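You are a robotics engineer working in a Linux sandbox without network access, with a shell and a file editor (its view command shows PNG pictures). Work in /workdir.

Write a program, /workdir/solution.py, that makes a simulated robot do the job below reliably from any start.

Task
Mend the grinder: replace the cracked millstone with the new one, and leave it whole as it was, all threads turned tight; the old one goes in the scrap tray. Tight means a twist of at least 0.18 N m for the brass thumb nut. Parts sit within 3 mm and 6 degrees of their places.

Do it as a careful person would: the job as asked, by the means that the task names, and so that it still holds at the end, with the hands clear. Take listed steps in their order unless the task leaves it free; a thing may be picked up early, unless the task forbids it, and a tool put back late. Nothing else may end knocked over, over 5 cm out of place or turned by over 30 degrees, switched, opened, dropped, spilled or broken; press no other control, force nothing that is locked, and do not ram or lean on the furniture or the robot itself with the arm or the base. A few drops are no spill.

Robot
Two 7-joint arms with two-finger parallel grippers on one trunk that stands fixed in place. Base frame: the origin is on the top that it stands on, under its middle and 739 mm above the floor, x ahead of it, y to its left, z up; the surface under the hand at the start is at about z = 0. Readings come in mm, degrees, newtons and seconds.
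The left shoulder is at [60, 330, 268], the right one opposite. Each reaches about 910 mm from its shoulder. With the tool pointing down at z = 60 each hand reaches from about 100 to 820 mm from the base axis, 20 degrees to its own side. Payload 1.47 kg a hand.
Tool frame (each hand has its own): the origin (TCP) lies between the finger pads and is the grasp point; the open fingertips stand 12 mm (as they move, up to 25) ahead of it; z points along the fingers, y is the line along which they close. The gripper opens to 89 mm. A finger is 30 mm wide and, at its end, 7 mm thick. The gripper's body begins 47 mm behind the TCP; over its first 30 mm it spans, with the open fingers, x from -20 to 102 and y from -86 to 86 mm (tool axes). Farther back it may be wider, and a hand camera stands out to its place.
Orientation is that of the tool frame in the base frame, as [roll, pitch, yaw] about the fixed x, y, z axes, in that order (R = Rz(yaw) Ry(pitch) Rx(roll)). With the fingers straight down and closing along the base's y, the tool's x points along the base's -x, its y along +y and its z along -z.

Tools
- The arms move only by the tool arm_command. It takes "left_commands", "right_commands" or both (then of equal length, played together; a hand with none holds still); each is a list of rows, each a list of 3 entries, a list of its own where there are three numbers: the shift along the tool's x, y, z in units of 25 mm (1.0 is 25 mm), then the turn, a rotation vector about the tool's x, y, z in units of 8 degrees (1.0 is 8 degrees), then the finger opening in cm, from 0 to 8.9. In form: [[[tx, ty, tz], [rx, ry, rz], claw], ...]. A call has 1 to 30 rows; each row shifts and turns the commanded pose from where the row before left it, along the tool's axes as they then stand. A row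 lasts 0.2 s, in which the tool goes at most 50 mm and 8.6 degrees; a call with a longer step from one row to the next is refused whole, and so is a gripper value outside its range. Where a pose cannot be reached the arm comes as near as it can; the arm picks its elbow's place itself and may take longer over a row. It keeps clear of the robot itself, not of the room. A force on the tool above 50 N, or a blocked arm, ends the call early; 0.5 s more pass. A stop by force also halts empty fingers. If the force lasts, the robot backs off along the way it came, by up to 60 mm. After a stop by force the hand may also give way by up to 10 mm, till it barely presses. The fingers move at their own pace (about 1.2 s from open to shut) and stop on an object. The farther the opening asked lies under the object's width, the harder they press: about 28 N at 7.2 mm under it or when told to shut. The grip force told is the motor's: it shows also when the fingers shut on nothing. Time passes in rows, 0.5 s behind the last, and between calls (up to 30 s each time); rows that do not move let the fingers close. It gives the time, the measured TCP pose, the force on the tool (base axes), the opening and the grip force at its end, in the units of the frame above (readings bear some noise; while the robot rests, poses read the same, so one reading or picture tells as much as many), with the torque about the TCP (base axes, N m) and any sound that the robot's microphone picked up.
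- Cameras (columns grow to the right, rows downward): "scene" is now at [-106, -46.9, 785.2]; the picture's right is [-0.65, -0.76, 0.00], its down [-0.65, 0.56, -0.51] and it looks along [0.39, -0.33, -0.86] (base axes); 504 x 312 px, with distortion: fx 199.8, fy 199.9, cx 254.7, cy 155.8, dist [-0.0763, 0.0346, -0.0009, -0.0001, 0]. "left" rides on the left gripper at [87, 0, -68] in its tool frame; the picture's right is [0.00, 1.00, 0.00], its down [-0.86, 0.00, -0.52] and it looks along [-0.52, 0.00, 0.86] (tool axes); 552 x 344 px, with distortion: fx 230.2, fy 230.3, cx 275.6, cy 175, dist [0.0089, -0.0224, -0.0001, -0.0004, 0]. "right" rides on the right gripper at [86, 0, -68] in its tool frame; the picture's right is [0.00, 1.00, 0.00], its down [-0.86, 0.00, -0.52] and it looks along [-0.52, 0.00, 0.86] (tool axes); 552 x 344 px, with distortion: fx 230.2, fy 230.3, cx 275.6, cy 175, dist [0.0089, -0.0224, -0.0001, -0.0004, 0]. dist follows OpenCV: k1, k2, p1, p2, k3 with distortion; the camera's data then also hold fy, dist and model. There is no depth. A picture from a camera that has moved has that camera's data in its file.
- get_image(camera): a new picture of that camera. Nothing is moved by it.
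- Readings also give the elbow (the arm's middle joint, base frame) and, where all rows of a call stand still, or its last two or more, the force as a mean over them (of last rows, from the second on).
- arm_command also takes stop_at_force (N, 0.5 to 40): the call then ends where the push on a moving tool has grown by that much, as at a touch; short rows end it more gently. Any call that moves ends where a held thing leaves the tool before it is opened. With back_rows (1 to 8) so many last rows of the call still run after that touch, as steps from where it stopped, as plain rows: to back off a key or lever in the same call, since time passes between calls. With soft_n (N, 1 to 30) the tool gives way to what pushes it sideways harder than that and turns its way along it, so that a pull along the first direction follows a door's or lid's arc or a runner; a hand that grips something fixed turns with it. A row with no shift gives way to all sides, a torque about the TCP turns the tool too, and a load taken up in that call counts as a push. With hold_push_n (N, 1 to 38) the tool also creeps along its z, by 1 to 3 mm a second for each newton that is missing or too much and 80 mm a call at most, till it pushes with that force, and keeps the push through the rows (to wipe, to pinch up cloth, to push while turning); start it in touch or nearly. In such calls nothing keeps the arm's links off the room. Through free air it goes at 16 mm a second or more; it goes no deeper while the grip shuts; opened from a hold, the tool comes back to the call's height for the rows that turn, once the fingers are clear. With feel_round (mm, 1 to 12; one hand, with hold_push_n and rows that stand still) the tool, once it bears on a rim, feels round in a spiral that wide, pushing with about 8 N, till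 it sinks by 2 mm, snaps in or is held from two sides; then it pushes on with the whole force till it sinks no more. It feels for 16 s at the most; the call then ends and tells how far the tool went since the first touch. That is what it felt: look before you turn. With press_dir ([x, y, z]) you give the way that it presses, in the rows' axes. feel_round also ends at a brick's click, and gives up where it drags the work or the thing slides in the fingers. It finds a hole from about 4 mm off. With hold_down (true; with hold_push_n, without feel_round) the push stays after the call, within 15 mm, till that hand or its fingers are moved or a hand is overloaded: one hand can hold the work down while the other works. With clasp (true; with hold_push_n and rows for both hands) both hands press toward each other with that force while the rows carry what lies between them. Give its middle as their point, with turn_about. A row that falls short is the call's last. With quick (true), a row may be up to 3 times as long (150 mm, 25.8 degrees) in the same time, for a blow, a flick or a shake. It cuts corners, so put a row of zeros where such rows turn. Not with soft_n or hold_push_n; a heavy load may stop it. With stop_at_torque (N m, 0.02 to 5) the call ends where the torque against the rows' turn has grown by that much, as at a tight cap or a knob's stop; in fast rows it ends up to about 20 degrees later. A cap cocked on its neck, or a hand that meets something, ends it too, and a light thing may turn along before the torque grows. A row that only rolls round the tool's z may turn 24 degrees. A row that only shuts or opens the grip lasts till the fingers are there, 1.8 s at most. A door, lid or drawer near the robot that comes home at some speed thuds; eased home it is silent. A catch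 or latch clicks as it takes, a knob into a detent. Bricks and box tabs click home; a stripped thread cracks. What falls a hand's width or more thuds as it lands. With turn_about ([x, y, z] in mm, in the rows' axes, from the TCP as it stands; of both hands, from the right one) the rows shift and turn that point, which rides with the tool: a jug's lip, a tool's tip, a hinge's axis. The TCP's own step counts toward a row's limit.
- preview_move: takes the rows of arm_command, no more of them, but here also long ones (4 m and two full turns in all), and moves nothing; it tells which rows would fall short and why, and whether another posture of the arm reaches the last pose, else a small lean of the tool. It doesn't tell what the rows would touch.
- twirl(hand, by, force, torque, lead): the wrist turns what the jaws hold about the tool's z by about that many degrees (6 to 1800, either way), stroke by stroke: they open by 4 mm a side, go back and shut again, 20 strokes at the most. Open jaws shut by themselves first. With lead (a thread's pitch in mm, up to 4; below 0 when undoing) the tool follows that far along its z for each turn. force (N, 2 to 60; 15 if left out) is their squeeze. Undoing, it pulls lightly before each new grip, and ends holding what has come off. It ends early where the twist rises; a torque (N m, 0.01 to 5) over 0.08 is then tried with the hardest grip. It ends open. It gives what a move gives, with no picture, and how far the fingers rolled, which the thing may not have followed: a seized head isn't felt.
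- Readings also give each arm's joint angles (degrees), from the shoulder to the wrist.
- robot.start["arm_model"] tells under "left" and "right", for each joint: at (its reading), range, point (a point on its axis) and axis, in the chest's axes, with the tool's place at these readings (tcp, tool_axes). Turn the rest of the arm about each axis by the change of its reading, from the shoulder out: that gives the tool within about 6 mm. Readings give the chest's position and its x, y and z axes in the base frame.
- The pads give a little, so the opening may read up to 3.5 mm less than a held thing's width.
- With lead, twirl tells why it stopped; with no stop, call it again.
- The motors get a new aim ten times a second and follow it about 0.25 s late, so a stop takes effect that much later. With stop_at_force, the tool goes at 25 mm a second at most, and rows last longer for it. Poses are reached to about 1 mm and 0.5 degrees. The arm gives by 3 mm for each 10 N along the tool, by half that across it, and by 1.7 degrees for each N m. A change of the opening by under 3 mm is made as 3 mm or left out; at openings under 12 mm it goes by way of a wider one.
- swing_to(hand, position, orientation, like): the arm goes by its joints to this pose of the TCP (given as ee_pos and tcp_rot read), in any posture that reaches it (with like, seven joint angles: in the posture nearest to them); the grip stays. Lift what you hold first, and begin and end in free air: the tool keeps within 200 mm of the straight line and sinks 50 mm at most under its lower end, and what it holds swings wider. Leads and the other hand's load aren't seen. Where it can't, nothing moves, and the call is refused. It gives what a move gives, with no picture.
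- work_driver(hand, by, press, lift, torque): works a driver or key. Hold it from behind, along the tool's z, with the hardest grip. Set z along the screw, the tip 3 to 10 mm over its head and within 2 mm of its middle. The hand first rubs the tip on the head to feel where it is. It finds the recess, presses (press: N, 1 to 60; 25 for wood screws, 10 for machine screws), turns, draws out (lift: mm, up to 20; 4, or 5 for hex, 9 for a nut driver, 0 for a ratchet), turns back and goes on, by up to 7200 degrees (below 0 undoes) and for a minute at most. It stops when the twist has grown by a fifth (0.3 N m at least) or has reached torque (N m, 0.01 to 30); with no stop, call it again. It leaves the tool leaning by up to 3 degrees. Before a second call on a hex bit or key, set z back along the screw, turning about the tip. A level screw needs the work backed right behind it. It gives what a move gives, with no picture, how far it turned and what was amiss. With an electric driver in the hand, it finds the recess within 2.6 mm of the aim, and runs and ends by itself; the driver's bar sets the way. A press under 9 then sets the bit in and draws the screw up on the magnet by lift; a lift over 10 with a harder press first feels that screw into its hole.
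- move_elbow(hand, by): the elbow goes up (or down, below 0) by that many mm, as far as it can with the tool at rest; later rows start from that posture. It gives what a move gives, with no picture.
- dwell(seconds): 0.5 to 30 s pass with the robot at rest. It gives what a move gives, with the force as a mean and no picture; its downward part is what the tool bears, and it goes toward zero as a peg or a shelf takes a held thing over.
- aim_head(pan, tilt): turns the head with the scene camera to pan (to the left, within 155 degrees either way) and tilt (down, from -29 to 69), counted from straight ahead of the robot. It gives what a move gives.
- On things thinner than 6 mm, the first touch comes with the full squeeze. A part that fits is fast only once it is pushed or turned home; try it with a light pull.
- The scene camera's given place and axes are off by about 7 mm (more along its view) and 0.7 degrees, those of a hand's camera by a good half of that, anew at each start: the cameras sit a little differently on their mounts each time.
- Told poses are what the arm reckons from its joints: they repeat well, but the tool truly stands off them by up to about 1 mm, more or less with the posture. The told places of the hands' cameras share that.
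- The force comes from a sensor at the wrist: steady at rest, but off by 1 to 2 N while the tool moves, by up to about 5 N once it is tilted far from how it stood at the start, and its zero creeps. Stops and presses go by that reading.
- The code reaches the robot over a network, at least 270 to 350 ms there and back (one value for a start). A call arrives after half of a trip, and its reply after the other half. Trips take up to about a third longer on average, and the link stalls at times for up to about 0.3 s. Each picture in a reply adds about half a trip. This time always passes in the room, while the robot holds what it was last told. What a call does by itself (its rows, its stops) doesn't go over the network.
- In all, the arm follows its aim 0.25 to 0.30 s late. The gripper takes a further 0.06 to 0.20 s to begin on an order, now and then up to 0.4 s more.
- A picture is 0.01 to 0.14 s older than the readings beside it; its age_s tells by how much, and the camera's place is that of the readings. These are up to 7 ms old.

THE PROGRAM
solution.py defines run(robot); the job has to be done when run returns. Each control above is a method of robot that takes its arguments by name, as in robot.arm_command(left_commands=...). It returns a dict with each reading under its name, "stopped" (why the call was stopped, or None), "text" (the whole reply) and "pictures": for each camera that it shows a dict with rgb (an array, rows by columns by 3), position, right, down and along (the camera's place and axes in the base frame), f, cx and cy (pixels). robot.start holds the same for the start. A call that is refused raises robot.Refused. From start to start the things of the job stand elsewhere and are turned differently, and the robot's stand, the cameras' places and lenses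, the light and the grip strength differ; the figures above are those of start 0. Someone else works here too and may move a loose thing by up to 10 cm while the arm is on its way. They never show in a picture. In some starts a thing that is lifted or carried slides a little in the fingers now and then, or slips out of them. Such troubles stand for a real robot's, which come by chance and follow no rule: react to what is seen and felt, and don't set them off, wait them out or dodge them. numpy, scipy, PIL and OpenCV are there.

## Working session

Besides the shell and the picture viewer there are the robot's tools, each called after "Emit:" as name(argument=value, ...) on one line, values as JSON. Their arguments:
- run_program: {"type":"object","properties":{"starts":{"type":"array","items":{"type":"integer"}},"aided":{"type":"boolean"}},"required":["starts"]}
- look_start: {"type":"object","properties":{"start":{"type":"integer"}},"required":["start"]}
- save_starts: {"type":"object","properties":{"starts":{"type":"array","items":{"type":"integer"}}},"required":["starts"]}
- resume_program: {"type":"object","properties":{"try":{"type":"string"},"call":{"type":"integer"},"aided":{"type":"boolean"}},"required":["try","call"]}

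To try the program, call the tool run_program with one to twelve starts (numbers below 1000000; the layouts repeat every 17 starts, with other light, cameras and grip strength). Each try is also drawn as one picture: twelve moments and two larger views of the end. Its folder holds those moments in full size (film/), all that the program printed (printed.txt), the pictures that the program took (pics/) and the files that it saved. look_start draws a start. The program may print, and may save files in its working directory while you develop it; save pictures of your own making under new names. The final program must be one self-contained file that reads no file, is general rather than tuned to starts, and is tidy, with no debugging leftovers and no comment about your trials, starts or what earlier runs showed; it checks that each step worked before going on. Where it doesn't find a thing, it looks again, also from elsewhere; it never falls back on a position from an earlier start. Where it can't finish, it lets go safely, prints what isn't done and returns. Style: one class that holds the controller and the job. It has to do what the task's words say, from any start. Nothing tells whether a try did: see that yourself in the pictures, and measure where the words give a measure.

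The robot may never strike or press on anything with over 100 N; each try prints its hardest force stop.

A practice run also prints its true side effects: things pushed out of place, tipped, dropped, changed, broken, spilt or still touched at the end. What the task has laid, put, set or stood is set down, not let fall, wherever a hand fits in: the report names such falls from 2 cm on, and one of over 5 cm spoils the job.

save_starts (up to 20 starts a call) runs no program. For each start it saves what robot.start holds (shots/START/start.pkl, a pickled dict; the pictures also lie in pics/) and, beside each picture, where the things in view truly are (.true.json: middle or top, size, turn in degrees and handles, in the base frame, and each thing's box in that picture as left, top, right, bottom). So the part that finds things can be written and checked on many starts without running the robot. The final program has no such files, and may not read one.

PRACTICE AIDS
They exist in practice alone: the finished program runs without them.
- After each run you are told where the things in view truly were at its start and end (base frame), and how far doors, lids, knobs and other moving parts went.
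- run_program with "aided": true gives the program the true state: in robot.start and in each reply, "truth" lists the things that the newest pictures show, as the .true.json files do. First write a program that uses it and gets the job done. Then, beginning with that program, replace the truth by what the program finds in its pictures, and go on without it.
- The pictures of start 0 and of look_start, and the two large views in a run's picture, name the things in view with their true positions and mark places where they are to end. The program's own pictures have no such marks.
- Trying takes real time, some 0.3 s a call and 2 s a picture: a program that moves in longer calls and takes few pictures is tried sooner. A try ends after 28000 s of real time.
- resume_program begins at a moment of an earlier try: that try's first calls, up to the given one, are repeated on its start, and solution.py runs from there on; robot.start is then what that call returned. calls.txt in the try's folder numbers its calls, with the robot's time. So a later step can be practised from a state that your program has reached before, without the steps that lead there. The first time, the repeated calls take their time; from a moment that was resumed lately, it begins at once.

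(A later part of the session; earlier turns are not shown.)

```bash
cd /workdir && sed -n 1,400p src/b_job.py
```

```text
# ---------------------------------------------------------------------- the controller

class GrinderJob:
    """Controller and job.

    LookupError means that a step went amiss and can be tried again, RuntimeError that the job can't go on.
    """

    def __init__(self, robot):
        self.robot = robot
        self.state = dict(robot.start)
        self.arms = {hand: read_arm(self.state, hand) for hand in HANDS}
        self.claw = {hand: self.opening(hand) for hand in HANDS}
        self.mounts = {hand: (HAND_CAMERA, 0.0) for hand in HANDS}  # the camera's pose on the hand, and how sure it is
        self.offsets = {hand: [] for hand in HANDS}  # between the tool's place as its camera and its reading tell it
        self.table_colour = {}
        self.rests = {}
        self.room = None
        self.busy = self.worker = HANDS[0]
        self.station_yaw = None
        self.stack = ["base", *STRIPPING[::-1]]
        self.proud = 0.0  # how far the top of the stack stands above its seat
        self.places = {}
        self.held = None
        self.strayed = set()  # things that have to be looked for
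        self.unsure = set()  # parts that may have toppled
        self.spoilt = []  # stances that didn't work
        self.thread_misses = 0
        self.inspected = self.scrapped = self.tight = False

    # ------------------------------------------------------------------ readings and plain moves

    def offset(self, hand):
        return np.median(self.offsets[hand] or [np.zeros(3)], 0)

    def tool(self, hand):
        return (self.state[f"{hand}_ee_pos"] + self.offset(hand),
                Rotation.from_euler("xyz", self.state[f"{hand}_tcp_rot"], degrees=True).as_matrix())

    def stance(self, hand):
        position, axes = self.tool(hand)
        return np.r_[position, heading(axes[:, 1]) + 90, np.degrees(np.arctan2(-axes[2, 0], -axes[2, 2]))]

    def joints(self, hand):
        return np.array(self.state[f"{hand}_joint angles"])

    def opening(self, hand):
        return self.state[f"{hand}_opening"]

    def down(self, hand):
        """The way down, in the tool's axes."""
        return (-self.tool(hand)[1][2]).tolist()

    def load_pose(self):
        return compose(self.tool(self.held.hand), self.held.pose)

    def stray(self, name, trouble="isn't where it was"):
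        """Note that a thing has to be looked for, and break off the step."""
        self.strayed.add(name)
        self.spoilt.append(self.stance(self.busy))
        if name in TILTS:
            self.unsure.add(name)
            if name in self.stack:
                self.stack.remove(name)
                self.places[name], self.proud = self.places["base"], 0.0
        raise LookupError(f"the {name} {trouble}")

    def call(self, control, **arguments):
        """Use a control and keep its readings. Gives why it stopped, if it did."""
        try:
            self.state.update(getattr(self.robot, control)(**arguments))
        except self.robot.Refused as refusal:
            return f"refused ({refusal})"
        stop, held = self.state["stopped"], self.held
        if held and ("left the tool" in (stop or "") or self.opening(held.hand) < GRIPS[held.name][0] - 7):
            origin, axes = self.load_pose()
            self.places[held.name] = upright(origin * [1, 1, 0], heading(axes[:, 0]))
            self.held, self.claw[held.hand] = None, wide(held.name)
            self.stray(held.name, "slipped out of the fingers")
        return stop

    def rows(self, hand, steps, **options):
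        """Play steps in the tool's axes, one to a row."""
        self.busy = hand
        commands = [[(step[:3] / 25).tolist(), (step[3:] / 8).tolist(), self.claw[hand] / 10]
                    for step in np.array(steps, float)]
        return self.call("arm_command", **{f"{hand}_commands": commands}, **options)

    def follow(self, hand, stances, **options):
        """Pass through the stances, a row for each; more where the step is too long for one."""
        path = [self.stance(hand)]
        for stance in stances:
            change = np.r_[stance[:3] - path[-1][:3], wrap(stance[3:] - path[-1][3:])]
            count = int(max(np.linalg.norm(change[:3]) / 44, np.hypot(*change[3:]) / 7)) + 1
            path += list(path[-1] + change * np.arange(1, count + 1)[:, None] / count)
        for part in np.array_split(path[1:], (len(path) - 2) // 30 + 1):
            poses = [self.tool(hand), *zip(part[:, :3], attitudes(part))]
            steps = [step_between(before, after) for before, after in zip(poses, poses[1:])]
            stop = self.rows(hand, steps, **options)
            if stop:
                return stop
            if (np.abs(step_between(self.tool(hand), poses[-1])) > [4, 4, 4, 1.7, 1.7, 1.7]).any():
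                return "the arm fell short"
        return None

    def line(self, hand, stance, step=20.0, **options):
        """Go straight to the stance."""
        start = self.stance(hand)
        change = stance - start
        change[3] = wrap(change[3])
        count = int(max(np.linalg.norm(change[:3]) / step, np.hypot(*change[3:]) / 6)) + 1
        return self.follow(hand, start + change * np.arange(1, count + 1)[:, None] / count, **options)

    def rise(self, hand, z):
        """Go straight up to the height, minding a snag."""
        stance = self.stance(hand)
        if z > stance[2] + 2 and self.line(hand, stance + lifted(z - stance[2]), 5, stop_at_force=12):
            raise LookupError(f"the {hand} hand was held back on its way up")

    def sink(self, hand, stance, ledges=(), force=4.0):
        """Go across and down to the stance till a touch; slowly where the TCP nears a ledge's height."""
        heights = [self.stance(hand)[2]]
        while heights[-1] > stance[2]:
            below = [ledge + 2.5 for ledge in ledges if ledge - 2 < heights[-1]]
            heights.append(max(min(heights[-1] - 0.6, max(below + [heights[-1] - 5])), stance[2]))
        return self.follow(hand, [np.r_[stance[:2], z, stance[3:]] for z in heights], stop_at_force=force)

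    def reach_down(self, hand, stance):
        if self.sink(hand, stance):
            self.spoil(stance, f"the {hand} hand touched something on its way down")

    def spoil(self, stance, trouble):
        """Note that the stance is to be shunned, and break off the step."""
        self.spoilt.append(stance)
        raise LookupError(trouble)

    def shunned(self, stances):
        """How often each stance, or one much like it, hasn't worked."""
        return sum((apart(stances, spoilt) < 15) * (np.abs(wrap(stances - spoilt)[:, 3:]).max(1) < 18)
                   for spoilt in self.spoilt)

    def swing(self, hand, stance):
        """Go through free air to the stance by the joints, which also undoes a twisted posture."""
        self.busy = hand
        return self.call("swing_to", hand=hand, position=stance[:3].tolist(),
                         orientation=Rotation.from_matrix(attitudes(stance)).as_euler("xyz", degrees=True).tolist(),
                         like=natural_postures(self.arms[hand], stance[None, None])[0][0, 0].tolist())

    def set_claw(self, hand, opening):
        self.claw[hand] = min(opening, 89)
        self.rows(hand, np.zeros((1, 6)))

    def roll(self, hand, angle, **options):
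        """Turn the tool about its own axis; above zero is clockwise for a tool that points down."""
        count = int(abs(angle) / 20) + 1
        return self.rows(hand, [(0, 0, 0, 0, 0, angle / count)] * count, **options)

    # ------------------------------------------------------------------ the room and ways through it

    def survey(self):
        """Map the room anew, with what the three cameras show now and what they have shown before."""
        self.map_room((self.room.views if self.room else []) + [self.look(camera) for camera in (*HANDS, "scene")])

    def map_room(self, views):
        """Find the table, the wall behind it and what else stands on it.

        Space is free where the table shows behind it. The job's things are left out, with what they hide close by.
        """
        cells = GRID_ORIGIN + GRID_STEP * np.moveaxis(np.indices(GRID_SIZE), 0, -1)
        ground, free = cells[:, :, 0] * [1, 1, 0], np.zeros(GRID_SIZE, bool)
        for name, pose in self.places.items():
            free[gap_to(SHAPES[name], pose, ground) < SHADOW] = True
        for view in views:
            table = cv2.morphologyEx((view.tints["table"] > 0.5).astype(np.uint8), cv2.MORPH_OPEN, np.ones((4, 4)))
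            free |= sample(table, project(view, cells)) > 0
        labels, _ = ndimage.label(ndimage.binary_opening(free[..., 0], np.ones((3, 3))))
        near = labels[np.linalg.norm(ground, axis=-1) < 450]
        if not near.any():
            raise RuntimeError("the table isn't in sight")
        top = labels == np.bincount(near[near > 0]).argmax()
        middle, size, angle = cv2.minAreaRect(ground[top][:, :2].astype(np.float32))
        middle, outward = np.r_[middle, 0], bearing(angle + 90 * (size[0] > size[1]))
        length = middle + np.linspace(-0.45, 0.45, 40)[:, None] * max(size) * np.cross(UP, outward)
        shades = [np.nanmedian([sample(view.tints["bright"], project(view, length + side * outward), np.nan)
                                for view in views]) for side in np.array([1, -1]) * (min(size) / 2 + 20)]
        if shades[1] < shades[0]:
            outward = -outward
        inset = np.min([size[k] / 2 - np.abs((ground - middle) @ bearing(angle + 90 * k)) for k in (0, 1)], 0)
        inside = np.all([inset > 25] + [apart(ground, arm.foot) > 125 for arm in self.arms.values()], 0)
        filled = np.logical_and.accumulate(~free, -1) & inside[..., None]
        self.room = SimpleNamespace(
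            views=views, wall=(outward, outward @ middle + min(size) / 2), table=ground[inset > -10], ground=ground,
            margin=ndimage.distance_transform_edt(top) * GRID_STEP,
            gaps=ndimage.distance_transform_edt(~filled) * GRID_STEP - GRID_STEP / 2)

    def shape(self, name):
        return stacked(self.stack) if name == "base" else SHAPES[name]

    def floor_at(self, point):
        """The height of what a part would rest on at the point."""
        for name, height in (("tray", TRAY_FLOOR), ("base", PLINTH)):
            if name in self.places and within(SHAPES[name], placed(invert(self.places[name]), np.r_[point[:2], 8])):
                return height
        return 0

    def neighbours(self, name, reach):
        """The other parts that lie on the table within reach of the named one."""
        points = placed(self.places[name], hull(SHAPES[name]))
        return [other for other in BUILDING if other != name and other in self.places
                and gap_to(SHAPES[other], self.places[other], points).min() < reach]

    def gaps(self, hand, points, skip=()):
        """The distance of the points from all that the hand's arm must keep clear of, save the things in skip."""
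        flat, other = points.reshape(-1, 3), HANDS[hand == HANDS[0]]
        outward, distance = self.room.wall
        over_grid = np.maximum(flat[:, 2] - GRID_ORIGIN[2] - GRID_STEP * GRID_SIZE[2], 0)
        gaps = np.minimum(distance - flat @ outward, np.hypot(self.room.gaps[cells_of(flat)], over_grid))
        rest = self.rests[other]
        centres, radii = arm_balls(self.arms[other], rest.joints)
        head = np.outer(np.linspace(0.1, 1, 14), self.robot.start["pictures"]["scene"]["position"])
        centres = np.vstack([centres, placed((rest.stance[:3], attitudes(rest.stance)), IDLE_HAND[:, :3]), head])
        gaps = np.minimum(gaps, (cdist(flat, centres) - np.r_[radii + 20, IDLE_HAND[:, 3], [45] * len(head)]).min(1))
        things = [(self.shape(name), pose) for name, pose in self.places.items() if name not in skip]
        if "base" in self.places and "base" not in skip:
            origin, axes = self.places["base"]
            things += [(GRINDER_BULK, (origin, axes)), (SPOUT, (origin, axes @ turn(-90 * UP)))]
        for shape, pose in [*things, (ARM_FOOT, upright(self.arms[other].foot))]:
            extent = hull(shape)
            near = (apart(flat, pose[0]) < extent[:, 0].max() + 110) & (flat[:, 2] < extent[:, 2].max() + 110)
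            gaps[near] = np.minimum(gaps[near], gap_to(shape, pose, flat[near]))
        return gaps.reshape(points.shape[:-1])

    def load_points(self):
        """Points all round the held part, in the tool's axes."""
        return placed(self.held.pose, hull(SHAPES[self.held.name]))

    def hand_clearance(self, hand, stances, opening, skip=(), laden=False):
        """The room left around the hand at each stance; if laden, around its load too."""
        balls, arm = hand_balls(opening), self.arms[hand]
        if laden:
            balls = np.vstack([balls, np.pad(self.load_points(), ((0, 0), (0, 1)))])
        centres = balls[:, :3] @ np.swapaxes(attitudes(stances), -1, -2) + stances[..., None, :3]
        gaps = np.min([self.gaps(hand, centres, skip), gap_to(ARM_FOOT, upright(arm.foot), centres),
                       np.linalg.norm(centres - arm.points[1], axis=-1) - 75], 0)
        return (gaps - balls[:, 3]).min(-1)

    def arm_clearance(self, hand, joints, reached):
        """The room left around the arm, and within its joints' travel; far below zero where it doesn't reach."""
        centres, radii = arm_balls(self.arms[hand], joints)
        room = (self.gaps(hand, centres[..., 3:, :]) - radii[3:]).min(-1) - 10
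        return np.where(reached, np.minimum(room, ease(self.arms[hand], joints)), -1000)

    def rate(self, hand, stances, opening, skip=(), laden=False, heights=(HOVER, 0)):
        """The least room that hand and arm have as they come down over each stance through these heights."""
        paths = stances[:, None] + lifted(heights)
        return np.minimum(self.hand_clearance(hand, paths, opening, skip, laden),
                          self.arm_clearance(hand, *natural_postures(self.arms[hand], paths))).min(-1)

    def way(self, hand, goal):
        """The stances on a roomy and short way round the arm's foot to the goal; None if no way is free."""
        arm, laden = self.arms[hand], bool(self.held) and self.held.hand == hand
        ways = routes(*to_polar(arm, np.array([self.stance(hand), goal])))
        rows = legs(ways, *((28, 6) if laden else (44, 6.5)))
        best, least = None, np.inf
        for batch in np.array_split(rows.sum(1).argsort(), len(ways) // 16):
            if rows[batch[0]].sum() > least - 3:
                break
            paths = from_polar(arm, along(ways[batch], rows[batch].max(0)))
            room = np.minimum(self.hand_clearance(hand, paths, max(self.opening(hand), self.claw[hand]), (), laden),
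                              self.arm_clearance(hand, *postures(arm, self.joints(hand), paths)))
            ends = [room[:, [k]] + 0.2 * np.linalg.norm((paths - paths[:, [k]])[..., :3], axis=-1) for k in (0, -1)]
            cost = rows[batch].sum(1) + 1.5 * (np.minimum(np.min(ends, 0), 28) - room).max(1)
            tightest, given = room.min(1), room[:, [0, -1]].min(1)
            cost += np.maximum(15 - room[:, -1], 0) + 10 * np.maximum(np.minimum(given - 1, 4) - tightest, 0)
            cost[(tightest < np.minimum(given - 8, 4)) | (room[:, -1] < -8)] = np.inf
            if cost.min() < least:
                best, least = batch[cost.argmin()], cost.min()
        return None if best is None else from_polar(arm, along(ways[best], rows[best]))

    def untwist(self, hand):
        """Bring an arm that has got into a twisted posture up into free air, and swing it to its place of rest."""
        distance, azimuth, z, yaw, lean = to_polar(self.arms[hand], self.stance(hand))
        corners = np.array([(distance, azimuth, max(z, 260), yaw, lean), (300, azimuth, FREE_AIR + 60, yaw, lean)])
        self.follow(hand, from_polar(self.arms[hand], corners))
        if self.stance(hand)[2] > FREE_AIR:
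            self.swing(hand, self.rests[hand].stance)

    def cross(self, hand, goal):
        path = self.way(hand, goal)
        if path is None and ease(self.arms[hand], self.joints(hand)) < 5:
            self.untwist(hand)
            path = self.way(hand, goal)
        stop = "there is no free way" if path is None else self.follow(hand, path)
        if stop:
            self.spoil(goal, f"the {hand} hand didn't get where it should: {stop}")

    def retire(self, hand):
        if np.linalg.norm((self.stance(hand) - self.rests[hand].stance)[:3]) > 20:
            self.cross(hand, self.rests[hand].stance)

    def travel(self, hand, goal):
        """Go to the stance, with the other hand out of the way, and raise an elbow that has sunk aside."""
        self.retire(HANDS[hand == HANDS[0]])
        self.cross(hand, goal)
        natural = natural_postures(self.arms[hand], goal[None, None])[0][0, 0]
        elbows = arm_frames(self.arms[hand], np.array([natural, self.joints(hand)]))[2][:, 3]
        if elbows[1, 2] < elbows[0, 2] - 6:
            self.call("move_elbow", hand=hand, by=200)

    # ------------------------------------------------------------------ looking

    def look(self, camera):
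        """A new picture, with all that is needed to measure in it."""
        picture = self.robot.get_image(camera=camera)["pictures"][camera]
        rgb = picture["rgb"].astype(np.float32)
        if camera not in self.table_colour:
            colours = colour(rgb)
            reddish = (colours[..., 0] > 0.25) & (np.abs(colours[..., 1] - 0.2) < 0.27)
            if reddish.mean() < 0.02:
                raise RuntimeError(f"the {camera} camera doesn't show the table")
            self.table_colour[camera] = np.median(colours[reddish], 0)
        view = SimpleNamespace(
            rgb=rgb, edges=edge_field(rgb), tints=tint_maps(rgb, self.table_colour[camera]), eye=camera_pose(picture),
            f=picture["f"], fy=picture.get("fy", picture["f"]), cx=picture["cx"], cy=picture["cy"],
            dist=picture.get("dist", [0] * 5), tool=None, opening=None, load=None)
        if camera in HANDS:
            view.tool, view.opening = compose(view.eye, invert(HAND_CAMERA)), self.opening(camera)
            self.offsets[camera].append(view.tool[0] - self.state[f"{camera}_ee_pos"])
            if view.opening > 85 and self.mounts[camera][1] < 0.8:
                self.calibrate(camera, view)
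            view.eye = compose(view.tool, self.mounts[camera][0])
            if self.held and self.held.hand == camera:
                view.load = SHAPES[self.held.name], compose(view.tool, self.held.pose)
        return view

    def calibrate(self, hand, view):
        """Find where the camera truly sits on the hand, from how it shows the open fingers."""
        shape, pose, frame = finger_shape(view.opening), view.tool, view.tool[1]
        view = without(view, "opening")
        for steps in (lattice((14, 2), (8, 0.5), (14, 2)), lattice((2, 0.5), (1, 0.25), (2, 0.5))):
            pose = shifted(pose, frame, search(view, shape, pose, frame, steps)[0])
        pose, support = fit(view, shape, pose, frame, (20, 20, 20, 0, 0, 0))
        if support > max(self.mounts[hand][1], 0.6):
            self.mounts[hand] = compose(invert(pose), view.eye), support

    def recognise(self, name, view, pose, reach):
        """The pose near the given one that suits the thing best, in any way that it may lie, and its score."""
        guesses, yaw = [pose], heading(pose[1][:, 0])
        if name == "base":
            guesses = [upright(pose[0], yaw + 90 * k) for k in range(4)]
            if "crank" not in self.stack:
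                guesses = [max(guesses, key=lambda guess: guess[1][:, 0] @ self.places["base"][1][:, 0])]
        elif name in self.unsure:
            ground = placed(pose, middle_of(name))
            ground[2] = self.floor_at(ground)
            guesses = [resting(name, ground, yaw + spin, tilt) for tilt in TILTS[name]
                       for spin in (range(0, 360, 12) if tilt % 180 and name != "crank" else [0])]
        found = [match(view, self.shape(name), guess, reach, 12 * (name in PERIODS)) for guess in guesses]
        return max(found, key=lambda result: result[1] + 0.06 * (tilt_of(result[0]) < 1))

    def exposure(self, name, view, pose):
        """How much of a part at this pose the view would show: none if something else stands in the line of sight."""
        sight = np.linspace(placed(pose, middle_of(name)), view.eye[0], 80)
        clear = self.gaps(self.busy, sight, ["tray", *self.strayed]).min() > 3
        return clear * visible(view, placed(pose, hull(SHAPES[name]))).mean() ** 3

    def find(self, name, views):
        """Look for a thing all over the table. Tells whether the views show it, and notes where."""
        origins = (self.room.table[:, None] + [(0, 0, 0), (5, 5, 0), (0, 5, 0), (5, 0, 0)]).reshape(-1, 3)
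        others = [(GRINDER_BULK if other == "base" else SHAPES[other], pose) for other, pose in self.places.items()
                  if other not in (name, "tray", *self.strayed)]
        for shape, pose in others + [(ARM_FOOT, upright(arm.foot)) for arm in self.arms.values()]:
            origins = origins[gap_to(shape, pose, origins + 10 * UP) > 0]
        yaws, tints = np.arange(0, PERIODS.get(name, 15), 15), 2 if name in self.unsure else None
        scores = np.prod([[likeness(view, name, origins, turn(yaw * UP))[:tints] for view in views] for yaw in yaws], 2)
        total, found = (scores.max(1) + scores.mean(1)) / 2, []
        for _ in range(6):
            k, i = np.unravel_index(total.argmax(), total.shape)
            view = views[scores[k, :, i].argmax()]
            pose, score = self.recognise(name, view, upright(origins[i], yaws[k]), 24 if name in self.unsure else 14)
            if name in self.unsure:
                score *= self.exposure(name, view, pose)
            found.append((pose, score * np.sqrt(total[k, i] * np.prod(likeness(view, name, *pose)[1:]))))
            total[:, apart(origins, origins[i]) < 45] = 0
        pose, score = max(found, key=lambda result: result[1])
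        if score < (0.25 if name == "base" else 0.4):
            return False
        self.places[name] = pose
        self.strayed.discard(name)
        return True

    def outlooks(self, name=None):
        """Stances from which to look around: down on the named thing's last place from two sides, then from afar."""
        hands = sorted(HANDS, key=lambda hand: hand != self.busy)
        for hand in hands if name in self.places else ():
            yaws = np.arange(0, 360, 20)
            stances = stances_at(self.places[name][0] * [1, 1, 0] + 270 * UP - 20 * bearing(yaws), yaws, -19)
            room = np.minimum(self.rate(hand, stances, 89, heights=(0,)), 30)
```

```bash
cd /workdir && sed -n 400,740p src/b_job.py
```

```text
            room = np.minimum(self.rate(hand, stances, 89, heights=(0,)), 30)
            room -= 0.02 * np.abs(wrap(yaws - self.stance(hand)[3])) + 8 * self.shunned(stances)
            for _ in range(2):
                if room.max() > 10:
                    yield hand, stances[room.argmax()]
                room[np.abs(wrap(yaws - yaws[room.argmax()])) < 70] = 0
        for outward, hand in product((-50, -15, 20, -85, 55, 90), hands):
            yield hand, overlook(self.arms[hand], outward * np.sign(self.arms[hand].foot[1]))

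    def seek(self, name):
        """Look for a thing from one side after another, till it is found."""
        for hand, stance in self.outlooks(name):
            self.claw[hand] = 89
            with suppress(LookupError):
                self.travel(hand, stance)
                if self.find(name, [self.look(hand)]):
                    return
        raise RuntimeError(f"the {name} is nowhere to be seen")

    def locate(self, name, view, reach):
        """Measure how a thing lies on the table, near where it should be."""
        pose, score = self.recognise(name, view, self.places[name], reach)
        slack = (min(reach, 3), min(reach, 3), 1, 0, 0, 3 * (name in PERIODS or 1 < tilt_of(pose) < 179))
        found, support = fit(view, SHAPES[name], pose, LEVEL, slack)
        if support < 0.4 or score + support < 0.92:
            self.stray(name)
        if name in self.unsure and name in MARKS and wrong_way_round(view, name, found, self.places[name]):
            pose, _ = match(view, SHAPES[name], compose(pose, (2 * middle_of(name), turn([0, 180, 0]))), 6)
            found, _ = fit(view, SHAPES[name], pose, LEVEL, slack)
        self.places[name] = np.r_[found[0][:2], pose[0][2]], found[1]
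        return self.places[name]

    def locate_base(self, view, height):
        """Measure where the grinder's axis is at this height. It is never taken for granted, as it yields to a push."""
        origin, axes = self.places["base"]
        pose = np.r_[origin[:2], height], axes
        step, score = search(view, stacked(self.stack, None, -height), pose, LEVEL, lattice((16, 1), (16, 1)),
                             (0.004, 0.004, 0, 0, 0, 0))
        if score < 0.35:
            self.stray("base")
        (origin, axes), _ = fit(view, stacked(self.stack, ["base"], -height), shifted(pose, LEVEL, step), LEVEL,
                                (3, 3, 1.5, 0.3, 0.3, 1))
        self.places["base"] = upright(origin - height * UP, heading(axes[:, 0]))

    def locate_top(self, view):
        """Measure how the topmost part sits on the grinder.

        One that has fallen may hang anywhere on the spindle. Else the nut's height is best known from its turns.
        """
        name, (origin, axes) = self.stack[-1], self.places["base"]
        shape, frame = stacked(self.stack, [name], -SEATS[name]), axes
        pose = origin + (SEATS[name] + self.proud) * UP, axes @ turn([0, CRANK_SAG * (name == "crank"), 0])
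        spin = (12, 1.5) if name == "crank" else None
        steps = lattice((2, 1), (2, 1), (2, 1), None, None, spin)
        if name in self.unsure:
            shape, reach = SHAPES[name], (SPINDLE_TOP - SEATS[name]) / 2
            steps = lattice((3, 1.5), (3, 1.5), (reach + 1, 1), None, None, spin) + np.eye(6)[2] * (reach - self.proud)
        step, score = search(view, shape, pose, frame, steps, (0.01, 0.01, 0.0003, 0, 0, 0.002))
        slack = (1.5, 1.5, 1, 0, 0.5, 3) if name == "crank" else (1.5, 1.5, 1, 0, 0, 0)
        pose, support = fit(view, shape, shifted(pose, frame, step * [0, 0, 1, 1, 1, 1]), frame, slack,
                            step * [1, 1, 0, 0, 0, 0])
        if score < 0.4 or support < 0.35:
            self.stray(name, "isn't in its seat")
        proud = pose[0][2] - origin[2] - SEATS[name]
        if name != "nut" or name in self.unsure:
            self.proud = proud if proud > 3 else 0.0
        self.unsure.discard(name)
        return np.r_[pose[0][:2], origin[2] + SEATS[name] + self.proud], pose[1]

    def locate_load(self, view):
        """Measure how the held part lies in the fingers: it can slide along the pads and pivot between them."""
        (shape, pose), frame = view.load, turn(self.stance(self.held.hand)[3] * UP)
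        view, costs = without(view, "load"), (0.006, 0, 0.004, 0, 0.002, 0)
        slack = np.array([2, 0.5, 0.6, 0, 0.7, 1.5 * (self.held.name == "crank")])
        near, near_score = search(view, shape, pose, frame, lattice((3, 1), (1, 0.5), (2, 1)), costs)
        far, far_score = search(view, shape, pose, frame, lattice((8, 1), None, (12, 1), None, (16, 4)), costs)
        if far_score > near_score + 0.05:
            pose, support = fit(view, shape, shifted(pose, frame, far), frame, slack * [1, 1, 3, 1, 4, 1])
        else:
            pose, support = fit(view, shape, pose, frame, slack, near)
        self.held.seen = support > 0.3
        if self.held.seen:
            self.held.pose = compose(invert(view.tool), pose)

    # ------------------------------------------------------------------ choosing grips and places

    def stations(self):
        """The arms and sides with room to reach in under the spindle's top, each as (merit, room, hand, yaw)."""
        origin, axes = self.places["base"]
        offs, choices = np.arange(-150, 151, 15), []
        for hand, arm in self.arms.items():
            azimuth = heading(origin - arm.foot)
            tops = np.vstack([mounting_stances("nut", origin + SEATS["nut"] * UP, azimuth + np.array([0, -90, 90])),
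                              mounting_stances("crank", origin + SEATS["crank"] * UP, heading(-axes[:, 0]))])
            sides = mounting_stances(NEW, origin + SEATS[NEW] * UP, azimuth + offs)
            room = np.minimum(self.rate(hand, sides, 89, ["base"], heights=(170, 85, 0)),
                              self.rate(hand, tops, 50, ["base"], heights=(55, 0)).min())
            merit = np.minimum(room, 20) + 0.1 * room - 0.02 * (np.abs(offs) + apart(origin, arm.foot))
            merit += 6 * (hand == self.worker and self.station_yaw is not None)
            choices += [choice for choice in zip(merit, room, [hand] * len(offs), azimuth + offs) if choice[1] > -5]
        return choices

    def choose_station(self):
        """Pick the arm that does the work, and its side. What seems in the way may only have been hidden so far."""
        for hand, stance in self.outlooks():
            choices = self.stations()
            if choices:
                *_, self.worker, self.station_yaw = max(choices)
                return
            with suppress(LookupError):
                self.travel(hand, stance)
                self.survey()
        raise RuntimeError("neither arm has room to work on the grinder")

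    def best_grip(self, name, pose, options):
        """The best of the stances that the options hold for each hand, to grip the part at the pose."""
        skip = [name] + ["tray"] * (self.floor_at(pose[0]) == TRAY_FLOOR)
        handles = placed(pose, np.array([HANDLES[name], middle_of(name)]))
        grips = [SimpleNamespace(merit=-np.inf, room=-np.inf)]
        for hand, stances in options.items():
            if len(stances):
                off = np.abs(to_polar(self.arms[hand], stances)[:, 3])
                room = np.where(off < 172, self.rate(hand, stances, wide(name), skip), -1000)
                merit = np.minimum(room, 16) + 0.15 * room - 0.02 * off + 0.12 * np.minimum(stances[:, 4], 0)
                merit -= 5 * (hand != self.worker) + 0.3 * apart(stances, handles[:, None]).min(0) + 100 * (room < -3)
                merit -= 12 * self.shunned(stances)
                k = merit.argmax()
                grips.append(SimpleNamespace(hand=hand, stance=stances[k], room=room[k], merit=merit[k]))
        return max(grips, key=lambda grip: grip.merit)

    def next_grip(self, name, pose):
        """The best grip that gets the part on: one that rights it, or that takes it to the tray or the grinder."""
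        stances = handle_stances(name, pose)
        if tilt_of(pose) > 8:
            options = dict.fromkeys(HANDS, stances[[rights(stance, pose) for stance in stances]])
        elif name == OLD:
            there, options = handle_stances(name, upright(self.tray_floor())), {}
            for hand in HANDS:
                leans = there[self.rate(hand, there, wide(name), [name, "tray"]) > 8, 4]
                options[hand] = stances[np.isin(stances[:, 4], leans)]
        else:
            yaws = [heading(-pose[1][:, 0])] if name == "crank" else np.arange(0, 360, 10)
            options = {self.worker: mounting_stances(name, pose[0], yaws)}
        return self.best_grip(name, pose, options)

    def choose_grip(self, name):
        """The grip that gets a part on; where that has no room, any with which it can be taken elsewhere."""
        pose = self.places[name]
        grip = self.next_grip(name, pose)
        if grip.room < 8 or grip.merit < 0:
            other = self.best_grip(name, pose, dict.fromkeys(HANDS, handle_stances(name, pose)))
            grip = other if other.merit > grip.merit + 3 else grip
        return grip

    def choose_drag(self, name):
        """The best stance in which shut fingers bear on a flat stone, to drag it toward the hand."""
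        origin, yaws = self.places[name][0], np.arange(0, 360, 6)
        stances = stances_at(origin + 19 * bearing(yaws) + (STONE_HEIGHT + finger_depth(0, LEAN)) * UP, yaws, LEAN)
        track, drags = np.linspace(0, DRAG, 5)[:, None, None] * bearing(yaws), []
        for hand in HANDS:
            free = self.gaps(hand, origin + track + 9 * UP, [name])
            room = np.min([self.rate(hand, stances + np.pad(shift, ((0, 0), (0, 2))), 0, [name]) for shift in track], 0)
            room[(free.min(0) < np.minimum(free[0], 34) - 1) | (free[-1] < 40)] = -1000
            room[self.room.margin[cells_of(origin + track[-1])[:2]] < 50] = -1000
            merit = room - 12 * self.shunned(stances)
            k = merit.argmax()
            drags.append(SimpleNamespace(hand=hand, stance=stances[k], room=room[k], merit=merit[k]))
        return max(drags, key=lambda drag: drag.merit)

    def tray_floor(self):
        return np.r_[self.places["tray"][0][:2], TRAY_FLOOR]

    def load_stances(self, points, yaws):
        """The stances with these yaws in which the held part rests on the points."""
        origin, axes = self.held.pose
        stances = stances_at(points, yaws, resting_lean(axes[:, 2]))
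        tools = attitudes(stances)
        stances[..., :2] -= (tools @ origin)[..., :2]
        stances[..., 2] -= (tools[..., 2, :] @ np.vstack([self.load_points(), origin]).T).min(-1)
        return stances

    def free_spots(self):
        """Free places for the held part, the best first, each with the stance in which it is set down there."""
        name, hand = self.held.name, self.held.hand
        foot, base = self.arms[hand].foot, self.places["base"][0]
        spots, margin = self.room.ground[::3, ::3].reshape(-1, 3), self.room.margin[::3, ::3].ravel()
        azimuth, free = heading((spots - foot).T), self.gaps(hand, spots + 10 * UP) - GRIPS[name][0] / 2
        cost = 0.06 * apart(spots, base) - 0.3 * np.minimum(free, 80) + 0.3 * np.maximum(120 - margin, 0)
        cost += 0.05 * np.abs(azimuth - heading(base - foot)) + np.maximum(np.abs(azimuth) - 110, 0)
        for other in {NEW, "tray"} & set(self.places):
            cost += 0.3 * np.maximum(190 - apart(spots, self.places[other][0]), 0)
        usable = np.all([margin > 75, free > 30, apart(spots, foot) < 640, np.hypot(*spots.T[:2]) > 190]
                        + [apart(spots, arm.foot) > 240 for arm in self.arms.values()]
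                        + [apart(spots, spoilt) > 80 for spoilt in self.spoilt], 0)
        offs = np.arange(-165, 166, 15)
        swivel = np.abs(offs - to_polar(self.arms[hand], self.stance(hand))[3]) + np.abs(offs) / 2
        order = np.flatnonzero(usable)[cost[usable].argsort()]
        for batch in np.array_split(order, len(order) // 60 + 1) if len(order) else ():
            stances = self.load_stances(spots[batch, None], azimuth[batch, None] + offs)
            room = self.rate(hand, stances.reshape(-1, 5), wide(name), laden=True).reshape(len(batch), -1)
            total = np.where(room > 12, cost[batch, None] + 0.05 * swivel - 0.7 * room, np.inf)
            for k in total.min(1).argsort()[:np.isfinite(total).any(1).sum()]:
                yield spots[batch[k]], stances[k, total[k].argmin()]

    def choose_spot(self):
        """A place and the hand's yaw there, if possible one from which the held part can be taken for its next step."""
        name, pose = self.held.name, self.held.pose
        handy = ((spot, stance) for spot, stance in islice(self.free_spots(), 200)
                 if self.next_grip(name, settled(compose((stance[:3], attitudes(stance)), pose), 0)).room > 12)
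        for spot, stance in chain(islice(handy, 5), islice(self.free_spots(), 0, 200, 40)):
            if self.way(self.held.hand, stance + lifted(HOVER)) is not None:
                return spot, stance[3]
        raise RuntimeError(f"there is no free place for the {name}")

    # ------------------------------------------------------------------ taking and setting down

    def close_on(self, name, hand, pose):
        """Shut the fingers on the part that lies at the pose; they draw it to their middle."""
        self.set_claw(hand, 0)
        if abs(self.opening(hand) - GRIPS[name][0]) > 5:
            self.set_claw(hand, wide(name))
            self.stray(name, "wasn't between the fingers")
        if name != "crank" and tilt_of(pose) < 1:
            pose = upright(pose[0], self.stance(hand)[3])
        origin, axes = compose(invert(self.tool(hand)), pose)
        origin[1] -= min(placed((origin, axes), np.array([HANDLES[name], middle_of(name)]))[:, 1], key=abs)
        self.held = SimpleNamespace(name=name, hand=hand, pose=(origin, axes), seen=True)

    def let_go(self):
        name, hand, self.held = self.held.name, self.held.hand, None
        self.set_claw(hand, GRIPS[name][0] + 14)

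    def drag(self, name, hand, stance):
        """Draw a flat stone out of a tight spot, with the shut fingers pressed on its top."""
        planned, self.claw[hand] = self.places[name], 0
        self.travel(hand, stance + lifted(HOVER))
        stance = carried(name, stance, planned, self.locate(name, self.look(hand), 10))
        touched = self.sink(hand, stance - lifted(5), stance[2] + np.array([3, -1]), 2)
        if not touched:
            self.stray(name)
        if self.stance(hand)[2] > stance[2] + 5:
            self.spoil(stance, f"the {hand} hand touched something on its way down")
        shift = DRAG * bearing(stance[3])
        self.line(hand, self.stance(hand) + np.r_[shift, 0, 0], 5, hold_push_n=4, press_dir=self.down(hand))
        self.places[name] = planned[0] + shift, planned[1]
        self.rise(hand, stance[2] + HOVER)
        self.locate(name, self.look(hand), 24)

    def pick(self, name):
        """Take a part from the table, or first one that crowds it. Looks again on the way: it may have been moved."""
        if self.choose_grip(name).room < 6:
            name = max([name, *self.neighbours(name, 25)], key=lambda part: self.choose_grip(part).merit)
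        planned, grip = self.places[name], self.choose_grip(name)
        if min(grip.room, grip.merit) < 6 and SHAPES[name] is STONE and tilt_of(planned) % 180 < 1:
            drag = self.choose_drag(name)
            if drag.merit > max(grip.merit, 8):
                self.drag(name, drag.hand, drag.stance)
                return
        if grip.room < -3:
            self.stray(name, "lies where no hand has room to take it")
        hand, self.claw[grip.hand] = grip.hand, wide(name)
        self.travel(hand, grip.stance + lifted(HOVER))
        pose = self.locate(name, self.look(hand), 24)
        self.unsure.discard(name)
        if apart(pose[0], planned[0]) > 8 or pose[1][:, 2] @ planned[1][:, 2] < 0.96:
            return
        try:
            self.reach_down(hand, carried(name, grip.stance, planned, pose))
        except LookupError:
            for doubts in (self.strayed, self.unsure):
                doubts.update(self.neighbours(name, 150))
            raise
        pose = self.locate(name, self.look(hand), 1)
        stance = carried(name, grip.stance, planned, pose)
        if abs((stance - self.stance(hand))[:3] @ bearing(stance[3])) > 1.3:
            self.line(hand, stance, stop_at_force=4)
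        self.close_on(name, hand, pose)
        del self.places[name]
        if tilt_of(pose) > 8:
            self.unsure.add(name)
        self.rise(hand, stance[2] + HOVER)

    def set_down(self, point, yaw):
        """Set the held part down on the point by touch, and see that it stays there."""
        name, hand = self.held.name, self.held.hand
        stance = self.load_stances(point, yaw)
        self.travel(hand, stance + lifted(HOVER))
        view = self.look(hand)
        self.locate_load(view)
        around = ring(GRIPS[name][0] / 2 + 8, 0, 24) + point
        around = around[visible(view, around)]
        if point[2] == TRAY_FLOOR:
            if apart(self.locate("tray", view, 40)[0], point) > 15:
                raise LookupError("the tray has been moved")
            point = self.tray_floor()
        elif len(around) > 5 and sample(view.tints["table"], project(view, around)).mean() < 0.6:
            self.spoil(stance, f"the place chosen for the {name} isn't free")
        stance = self.load_stances(point, yaw)
        stance[2] = max(stance[2], point[2] + finger_depth(GRIPS[name][0], stance[4]))
        self.line(hand, stance + lifted(30), stop_at_force=8)
        touched = self.sink(hand, stance - lifted(12), stance[2] + np.array([1, -3, -7]), 2)
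        if not touched or self.stance(hand)[2] > stance[2] + (8 if self.held.seen else 16):
            self.spoil(stance, f"the {name} didn't meet the table where it should")
        self.places[name] = settled(self.load_pose(), point[2])
        if tilt_of(self.places[name]) > 1 or not self.held.seen:
            self.unsure.add(name)
        self.let_go()
        self.rise(hand, stance[2] + HOVER)
        self.locate(name, self.look(hand), 9)

    def park(self):
        self.set_down(*self.choose_spot())

    def scrap(self):
        """Lay the old stone in the tray; where the grip on it can't get in there, stand it aside for another."""
        hand = self.held.hand
        stances = self.load_stances(self.tray_floor(), np.arange(0, 360, 10))
        grip = self.best_grip(OLD, upright(self.tray_floor()), {hand: stances})
        if grip.room < 6 or grip.merit < -5:
            self.park()
            return
        self.set_down(self.tray_floor(), grip.stance[3])
        self.scrapped = apart(self.places[OLD][0], self.tray_floor()) < 20 and tilt_of(self.places[OLD]) < 8

    # ------------------------------------------------------------------ work on the grinder

    def over_grinder(self, name):
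        """The stance that grips the part in its seat, and the one from which the hand goes down to it."""
        origin, axes = self.places["base"]
        yaw = {"nut": heading(origin - self.arms[self.worker].foot), "crank": heading(-axes[:, 0])}
        stance = mounting_stances(name, origin + SEATS[name] * UP, yaw.get(name, self.station_yaw))
        return stance, stance + lifted(max(OVER_SPINDLE - SEATS[name], 50))

    def inspect(self):
        """Take a close look at the grinder, and settle which arm works on it from which side."""
        self.choose_station()
        self.claw[self.worker] = 89
        self.travel(self.worker, self.over_grinder("nut")[1])
        view, shape = self.look(self.worker), stacked(self.stack)
        pose, _ = self.recognise("base", view, self.places["base"], 24)
        step, _ = search(view, shape, pose, LEVEL, lattice(*[None] * 5, (180 if "crank" in self.stack else 10, 1)))
```

```bash
cd /workdir && sed -n 740,1060p src/b_job.py
```

```text
        step, _ = search(view, shape, pose, LEVEL, lattice(*[None] * 5, (180 if "crank" in self.stack else 10, 1)))
        self.places["base"] = shifted(pose, LEVEL, step)
        self.locate_base(view, SEATS["crank"])
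        self.choose_station()
        self.inspected = True

    def look_at_top(self):
        """Measure the grinder and its topmost part from where the working hand is."""
        view = self.look(self.worker)
        self.locate_base(view, min(SEATS[self.stack[-1]] + self.proud + 10, 205))
        return self.locate_top(view)

    def approach(self):
        """Bring the open fingers to just above the topmost part on the grinder, and measure how it sits."""
        name, hand = self.stack[-1], self.worker
        self.claw[hand] = wide(name)
        stance, hover = self.over_grinder(name)
        self.travel(hand, hover)
        if name in self.unsure:
            self.look_at_top()
        elif hover[2] > stance[2] + self.proud + 60:
            self.locate_base(self.look(hand), SEATS[name] + 40)
        if hover[2] > stance[2] + self.proud + 60:
            self.reach_down(hand, self.over_grinder(name)[0] + lifted(self.proud + 45))
        return self.look_at_top()

    def take_off(self):
        """Lift the topmost part off the spindle."""
        name, hand = self.stack[-1], self.worker
        origin, axes = pose = self.approach()
        level = stance = mounting_stances(name, origin, self.over_grinder(name)[0][3])
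        if name == "crank":
            sag, hub = np.degrees(np.arcsin(-axes[2, 0])), placed(pose, middle_of(name))
            level = np.r_[hub[:2], level[2], heading(-axes[:, 0]), 0]
            stance = np.r_[hub + turn(sag * axes[:, 1]) @ (level[:3] - hub), level[3], -sag]
        self.reach_down(hand, stance)
        if name == "nut":
            self.unscrew(stance)
        else:
            self.close_on(name, hand, pose)
        self.stack.pop()
        self.proud = 0.0
        if name == "crank":
            self.line(hand, level + lifted(2), 1.5)
        self.rise(hand, self.over_grinder(name)[1][2])

    def turn_back(self, stance):
        """Roll the open hand round to the stance."""
        arm = self.arms[self.worker]
        angle = to_polar(arm, self.stance(self.worker))[3] - to_polar(arm, stance)[3]
        if abs(angle) > 12:
            self.roll(self.worker, angle - 5 * np.sign(angle))
        self.line(self.worker, stance)

    def thread_holds(self):
        """Whether the thread keeps the gripped nut from following a light pull."""
        return self.rows(self.worker, [(0, 0, -0.6, 0, 0, 0)] * 10, stop_at_force=4) is not None

    def unscrew(self, stance):
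        """Undo the nut by half turns, till a light pull finds it free. Ends holding it."""
        hand, seated = self.worker, stance - lifted(self.proud)
        if self.proud < 5:
            self.call("twirl", hand=hand, by=-40, force=40, lead=-PITCH)
        for _ in range(20):
            self.claw[hand] = GRIPS["nut"][0] + 12
            self.turn_back(seated + [0, 0, self.proud, -90, 0])
            self.close_on("nut", hand, upright(np.r_[seated[:2], SEATS["nut"] + self.proud]))
            self.roll(hand, -180)
            self.proud = min(self.proud + PITCH / 2, THREAD)
            if not self.thread_holds():
                return
            self.let_go()
        raise LookupError("the nut doesn't come off")

    def screw_down(self):
        """Run the nut down by half turns till it is snug, and tighten it. If it jams or runs idle, take it off."""
        hand = self.worker
        seated = mounting_stances("nut", self.approach()[0] - self.proud * UP, self.over_grinder("nut")[0][3])
        self.reach_down(hand, seated + lifted(self.proud))
        for _ in range(18):
            self.claw[hand] = GRIPS["nut"][0] + 12
            self.turn_back(seated + [0, 0, self.proud, 90, 0])
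            self.close_on("nut", hand, upright(np.r_[seated[:2], SEATS["nut"] + self.proud]))
            snug = self.roll(hand, 180, stop_at_torque=SNUG_TORQUE)
            self.proud = max(self.proud - PITCH * abs(wrap(seated[3] + 90 - self.stance(hand)[3])) / 360, 0)
            self.let_go()
            if snug and self.proud < 2.5:
                self.tighten(seated + lifted(self.proud))
                return
        self.unsure.add("nut")
        self.back_off()
        self.take_off()

    def tighten(self, stance):
        """Turn the snug nut tight, and see that it sits."""
        hand = self.worker
        self.turn_back(stance + [0, 0, 0, 30, 0])
        stop = self.call("twirl", hand=hand, by=180, force=40, torque=TIGHT_TORQUE, lead=PITCH)
        self.set_claw(hand, wide("nut"))
        self.rise(hand, self.over_grinder("nut")[1][2])
        self.look_at_top()
        self.tight = "rose to the torque" in (stop or "")

    def mountable(self):
        """Whether the held part lies in the working hand as the grinder needs it."""
        name, stance = self.held.name, self.load_stances(np.zeros(3), 0)
        ahead, _, above, _, lean = stance - mounting_stances(name, np.zeros(3), 0)
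        axes = attitudes(stance) @ self.held.pose[1]
        return (self.held.hand == self.worker and self.held.seen and axes[2, 2] > 0.99 and -3 < above < 9
                and abs(ahead) < (2.5 if name == "nut" else 8) and abs(lean) < (3 if name == "nut" else 6)
                and (name != "crank" or axes[0, 0] < -0.97))

    def take_aim(self, yaw):
        """Measure the held part and the grinder in one picture. Gives the stance that brings it into its seat."""
        name, view = self.held.name, self.look(self.worker)
        self.locate_load(view)
        if not self.mountable():
            raise LookupError(f"the {name} has shifted in the fingers")
        self.locate_base(view, min([*LEDGES[name], 205]))
        origin, axes = self.places["base"]
        if name == "crank":
            yaw = heading(axes[:, 0]) + self.stance(self.worker)[3] - heading(self.load_pose()[1][:, 0])
        elif name == "hopper":
            origin = self.locate_top(view)[0] - SEATS["cover"] * UP
        elif name == "nut":
            hub = placed(self.locate_top(view), middle_of("crank"))
            origin = np.r_[hub[:2], origin[2]] + turn(yaw * UP) @ NUT_SHIFTS[self.thread_misses % len(NUT_SHIFTS)]
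        return self.load_stances(origin + (SEATS[name] + THREAD * (name == "nut")) * UP, yaw)

    def work_down(self, aim, ledges):
        """Get on with a part that stops short of the aim: by a firmer push, and on the spindle by feeling round."""
        hand, slender = self.worker, self.held.name not in ("cover", "hopper")
        for _ in range(3):
            here = self.stance(hand)
            if not aim[2] + 3 < here[2] < ledges[0] + (3 if slender else -3):
                return
            self.sink(hand, np.r_[here[:2], aim[2] - 6, aim[3:]], ledges, 5)
            if slender and np.abs(self.stance(hand)[2] - ledges[:-1]).min() < 3:
                self.rows(hand, np.zeros((2, 6)), hold_push_n=4, feel_round=3, press_dir=self.down(hand))

    def feel_in(self, aim):
        """Let the held part down to the aim; where it stays on a ledge, try the likeliest place not yet tried."""
        name, hand = self.held.name, self.worker
        ledges = aim[2] + np.array([*LEDGES[name], SEATS[name]]) - SEATS[name]
        offsets = lattice((3, 0.2), (3, 0.2))[:, :3]
        odds = (1 + np.square(offsets / [1.6, 1, 1]).sum(1)) ** -2.5
        offsets = offsets @ turn(aim[3] * UP).T
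        for _ in range(12):
            best = offsets[ndimage.gaussian_filter(odds.reshape(31, 31), 3).argmax()]
            if not self.sink(hand, aim + np.r_[best[:2], -6, 0, 0], ledges, 2):
                break
            self.work_down(aim, ledges)
            missed = self.stance(hand) - aim
            if missed[2] < 3:
                return
            odds *= 1 - 0.9 * np.exp(-0.5 * apart(offsets, missed) ** 4)
            self.rise(hand, max(self.stance(hand)[2], ledges[0]) + 3.5)
        raise LookupError(f"the {name} doesn't go into its seat")

    def put_on(self):
        """Put the held part into its seat and see that it sits; of the nut, start the thread."""
        name, hand = self.held.name, self.worker
        stance, hover = self.over_grinder(name)
        yaw = stance[3] + 88 * (name == "nut")
        self.travel(hand, self.load_stances(self.places["base"][0] + (SEATS[name] + hover[2] - stance[2]) * UP, yaw))
        aim = self.take_aim(yaw)
        if name in ("cover", "hopper"):
            self.reach_down(hand, aim + lifted(LEDGES[name][0] - SEATS[name] + 38))
            aim = self.take_aim(yaw)
        self.feel_in(aim)
        if name == "nut":
            self.roll(hand, 175, hold_push_n=3)
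            if not self.thread_holds():
                self.thread_misses += 1
                raise LookupError("the nut's thread didn't take")
        self.stack.append(name)
        self.proud = (THREAD - PITCH / 2) * (name == "nut")
        self.let_go()
        self.claw[hand] = wide(name)
        self.rise(hand, self.stance(hand)[2] + 45)
        self.look_at_top()
        self.rise(hand, hover[2])

    # ------------------------------------------------------------------ the job

    def get_ready(self):
        """Raise both hands to where their cameras overlook the table, and find the things of the job."""
        for hand, arm in self.arms.items():
            stance = overlook(arm, to_polar(arm, self.stance(hand))[1])
            self.claw[hand] = 89
            if self.swing(hand, stance) or self.opening(hand) < 85:
                self.line(hand, stance, 40)
            self.rests[hand] = SimpleNamespace(stance=stance, joints=self.joints(hand))
        self.survey()
        missing = [name for name in ("base", "tray", NEW) if not self.find(name, self.room.views)]
        for hand in HANDS:
            self.stand_aside(hand)
        for name in missing:
            self.seek(name)
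        self.survey()

    def stand_aside(self, hand):
        """Turn the raised arm outward, as far as there is room, and make that its place of rest."""
        arm, side = self.arms[hand], np.sign(self.arms[hand].foot[1])
        azimuths = side * np.arange(side * to_polar(arm, self.stance(hand))[1] + 10, 30, 10)
        stances = [overlook(arm, azimuth) for azimuth in azimuths]
        stances = list(takewhile(lambda stance: self.rate(hand, stance[None], 89, heights=(0,)) > 25, stances))
        if stances:
            self.follow(hand, stances)
            self.rests[hand] = SimpleNamespace(stance=self.stance(hand), joints=self.joints(hand))

    def regain(self):
        """Look for a thing that has strayed; on the spindle first, if it was lost over the grinder."""
        name = min(self.strayed)
        if self.held:
            self.park()
            return
        if name in TILTS and apart(self.places[name][0], self.places["base"][0]) < 40:
            self.stack.append(name)
            self.strayed.remove(name)
            del self.places[name]
            with suppress(LookupError):
                self.approach()
            self.back_off()
        if name in self.strayed:
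            self.seek(name)
            self.inspected &= name != "base"

    def back_off(self):
        """Go straight up till the hand and its load are clear. A load that sticks on the spindle is left there."""
        hand = self.busy
        if not self.held:
            self.set_claw(hand, max(self.claw[hand], self.opening(hand) + 14 * (self.claw[hand] == 0)))
        stance = self.stance(hand)
        lowest = self.load_pose()[0][2] if self.held else stance[2] - finger_depth(self.opening(hand), stance[4]) - 4
        at_grinder = "base" in self.places and apart(stance, self.places["base"][0]) < 60
        try:
            self.rise(hand, stance[2] + (OVER_SPINDLE + 12 * (not self.held) if at_grinder else HOVER) - lowest)
        except LookupError:
            if self.held:
                self.abandon_load()
            raise

    def abandon_load(self):
        """Let the held part down till it rests on something, and let go of it."""
        name, hand = self.held.name, self.held.hand
        self.sink(hand, self.stance(hand) - lifted(self.load_pose()[0][2] + 10), force=3)
        self.places[name] = upright(self.load_pose()[0] * [1, 1, 0])
        self.let_go()
        self.stray(name, "had to be left")

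    def advance(self):
        """Do the next thing that the state of the job asks for."""
        built = self.stack[1:] == list(BUILDING[:len(self.stack) - 1]) and (not self.proud or "nut" in self.stack)
        due = OLD if not self.scrapped else BUILDING[min(len(self.stack), len(BUILDING)) - 1]
        if self.strayed:
            self.regain()
        elif self.held:
            if self.held.name == OLD:
                self.scrap()
            elif built and self.held.name == due and self.mountable():
                self.put_on()
            else:
                self.park()
        elif not self.inspected:
            self.inspect()
        elif not built:
            self.take_off()
        elif "nut" in self.stack:
            self.screw_down()
        else:
            self.pick(due)

    def work(self):
        """Advance the job till it is done, backing off after each step that went amiss."""
        self.get_ready()
        tries, trouble = Counter(), "the job doesn't get on"
        while not self.tight:
            stage = tuple(self.stack), self.scrapped
            tries[stage] += 1
            if tries[stage] > 24:
                raise RuntimeError(trouble)
            try:
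                self.advance()
            except LookupError as error:
                trouble = str(error)
                print(f"Trying again, as {trouble}.")
                with suppress(LookupError):
                    self.back_off()

    def leave(self):
        """Set down what is still held, and take the hands clear."""
        for step in (self.back_off, self.park, self.abandon_load):
            if self.held:
                with suppress(LookupError, RuntimeError):
                    step()
        if self.room:
            with suppress(LookupError):
                self.back_off()
                self.retire(self.busy)

    def undone(self):
        """What is still left to do."""
        left = [f"the {name} isn't on the grinder" for name in BUILDING if name not in self.stack]
        left += ["the cracked millstone isn't in the tray"] * (not self.scrapped)
        return left + ["the nut isn't tight"] * ("nut" in self.stack and (OLD not in self.stack or bool(self.proud)))

    def run(self):
        """Do the job. Whatever stops it, tell what isn't done and let go safely."""
        try:
            self.work()
        except Exception as error:
            print(f"Stopped, as {error}. Not done: {'; '.join(self.undone())}.")
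        self.leave()


def run(robot):
    GrinderJob(robot).run()
```

```bash
cd /workdir && cat dev/z24.py; cat dev/h5.py; ls runs 2>/dev/null | tail -5; ls
```

```text
exec(open('/workdir/dev/rp.py').read().split("if __name__")[0])
import glob
for d in sorted(sum([glob.glob('/workdir/runs/'+a+'*') for a in sys.argv[1:]],[])):
    run=d.split('/')[-1]; D=load(run); c=[x for x in D['ctx'] if x['fn']=='find'][2]
    j,v,r=setup(run,c,'after',room=True); t=c['truth'].get('grinder leaflet'); V=j.room.views; out=[]
    if not t: continue
    G=j.room.ground; q=(G-t['centre'])@turn(t['yaw']*UP); dl=np.hypot(np.maximum(abs(q[...,0])-210,0),np.maximum(abs(q[...,1])-96,0))
    for SHADOW in (10,30,50):
        j.map_room(V); F=(j.room.gaps[...,0]<0)&(dl>70)&(np.hypot(G[...,0],G[...,1])>60)&(G[...,0]>0)
        near=np.min([gap_to(SHAPES[n],p,G) for n,p in j.places.items()],0)
        out.append(f'{(F&(near<150)).sum()}')
    inner=(abs(q[...,0])<195)&(abs(q[...,1])<80)
    print(run[-3:],len(V),'phantoms',*out,'leaflet: nearest thing',round(near[dl==0].min()),'worst gap',j.room.gaps[...,0][inner].max().round(),'free share',(j.room.gaps[...,0][inner]>0).mean().round(2))
def HOOK(job, P):
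    """Stop after the first close look at the grinder; tell the station's room and the map's phantoms."""
    f0 = GrinderJob.inspect
    def tell(self):
        cells = self.room.ground[(self.room.gaps[..., 1] < 0)]
        far = cells[(cells @ self.room.wall[0] < self.room.wall[1] - 300) & (np.hypot(*cells.T[:2]) > 180)]
        best = max(self.stations(), default=(0, -99, '-', 0))
        return f'{len(cells)}/{len(far)} {best[2][0]}{best[1]:.0f}'
    def f(self):
        f0(self); a = tell(self); w = self.room.wall; self.tight = True; room = self.room
        self.map_room(room.views[:3]); print('6v', a, '3v', tell(self), 'views', len(room.views), 'wall', round(heading(w[0])), round(w[1]), round(self.room.wall[1]), end=' '); self.room = room
    GrinderJob.inspect = f
044_start437
044_start441
044_start450
044_start454
044_start458
bak
dev
pics
runs
shots
solution.py
src
start0
view
```

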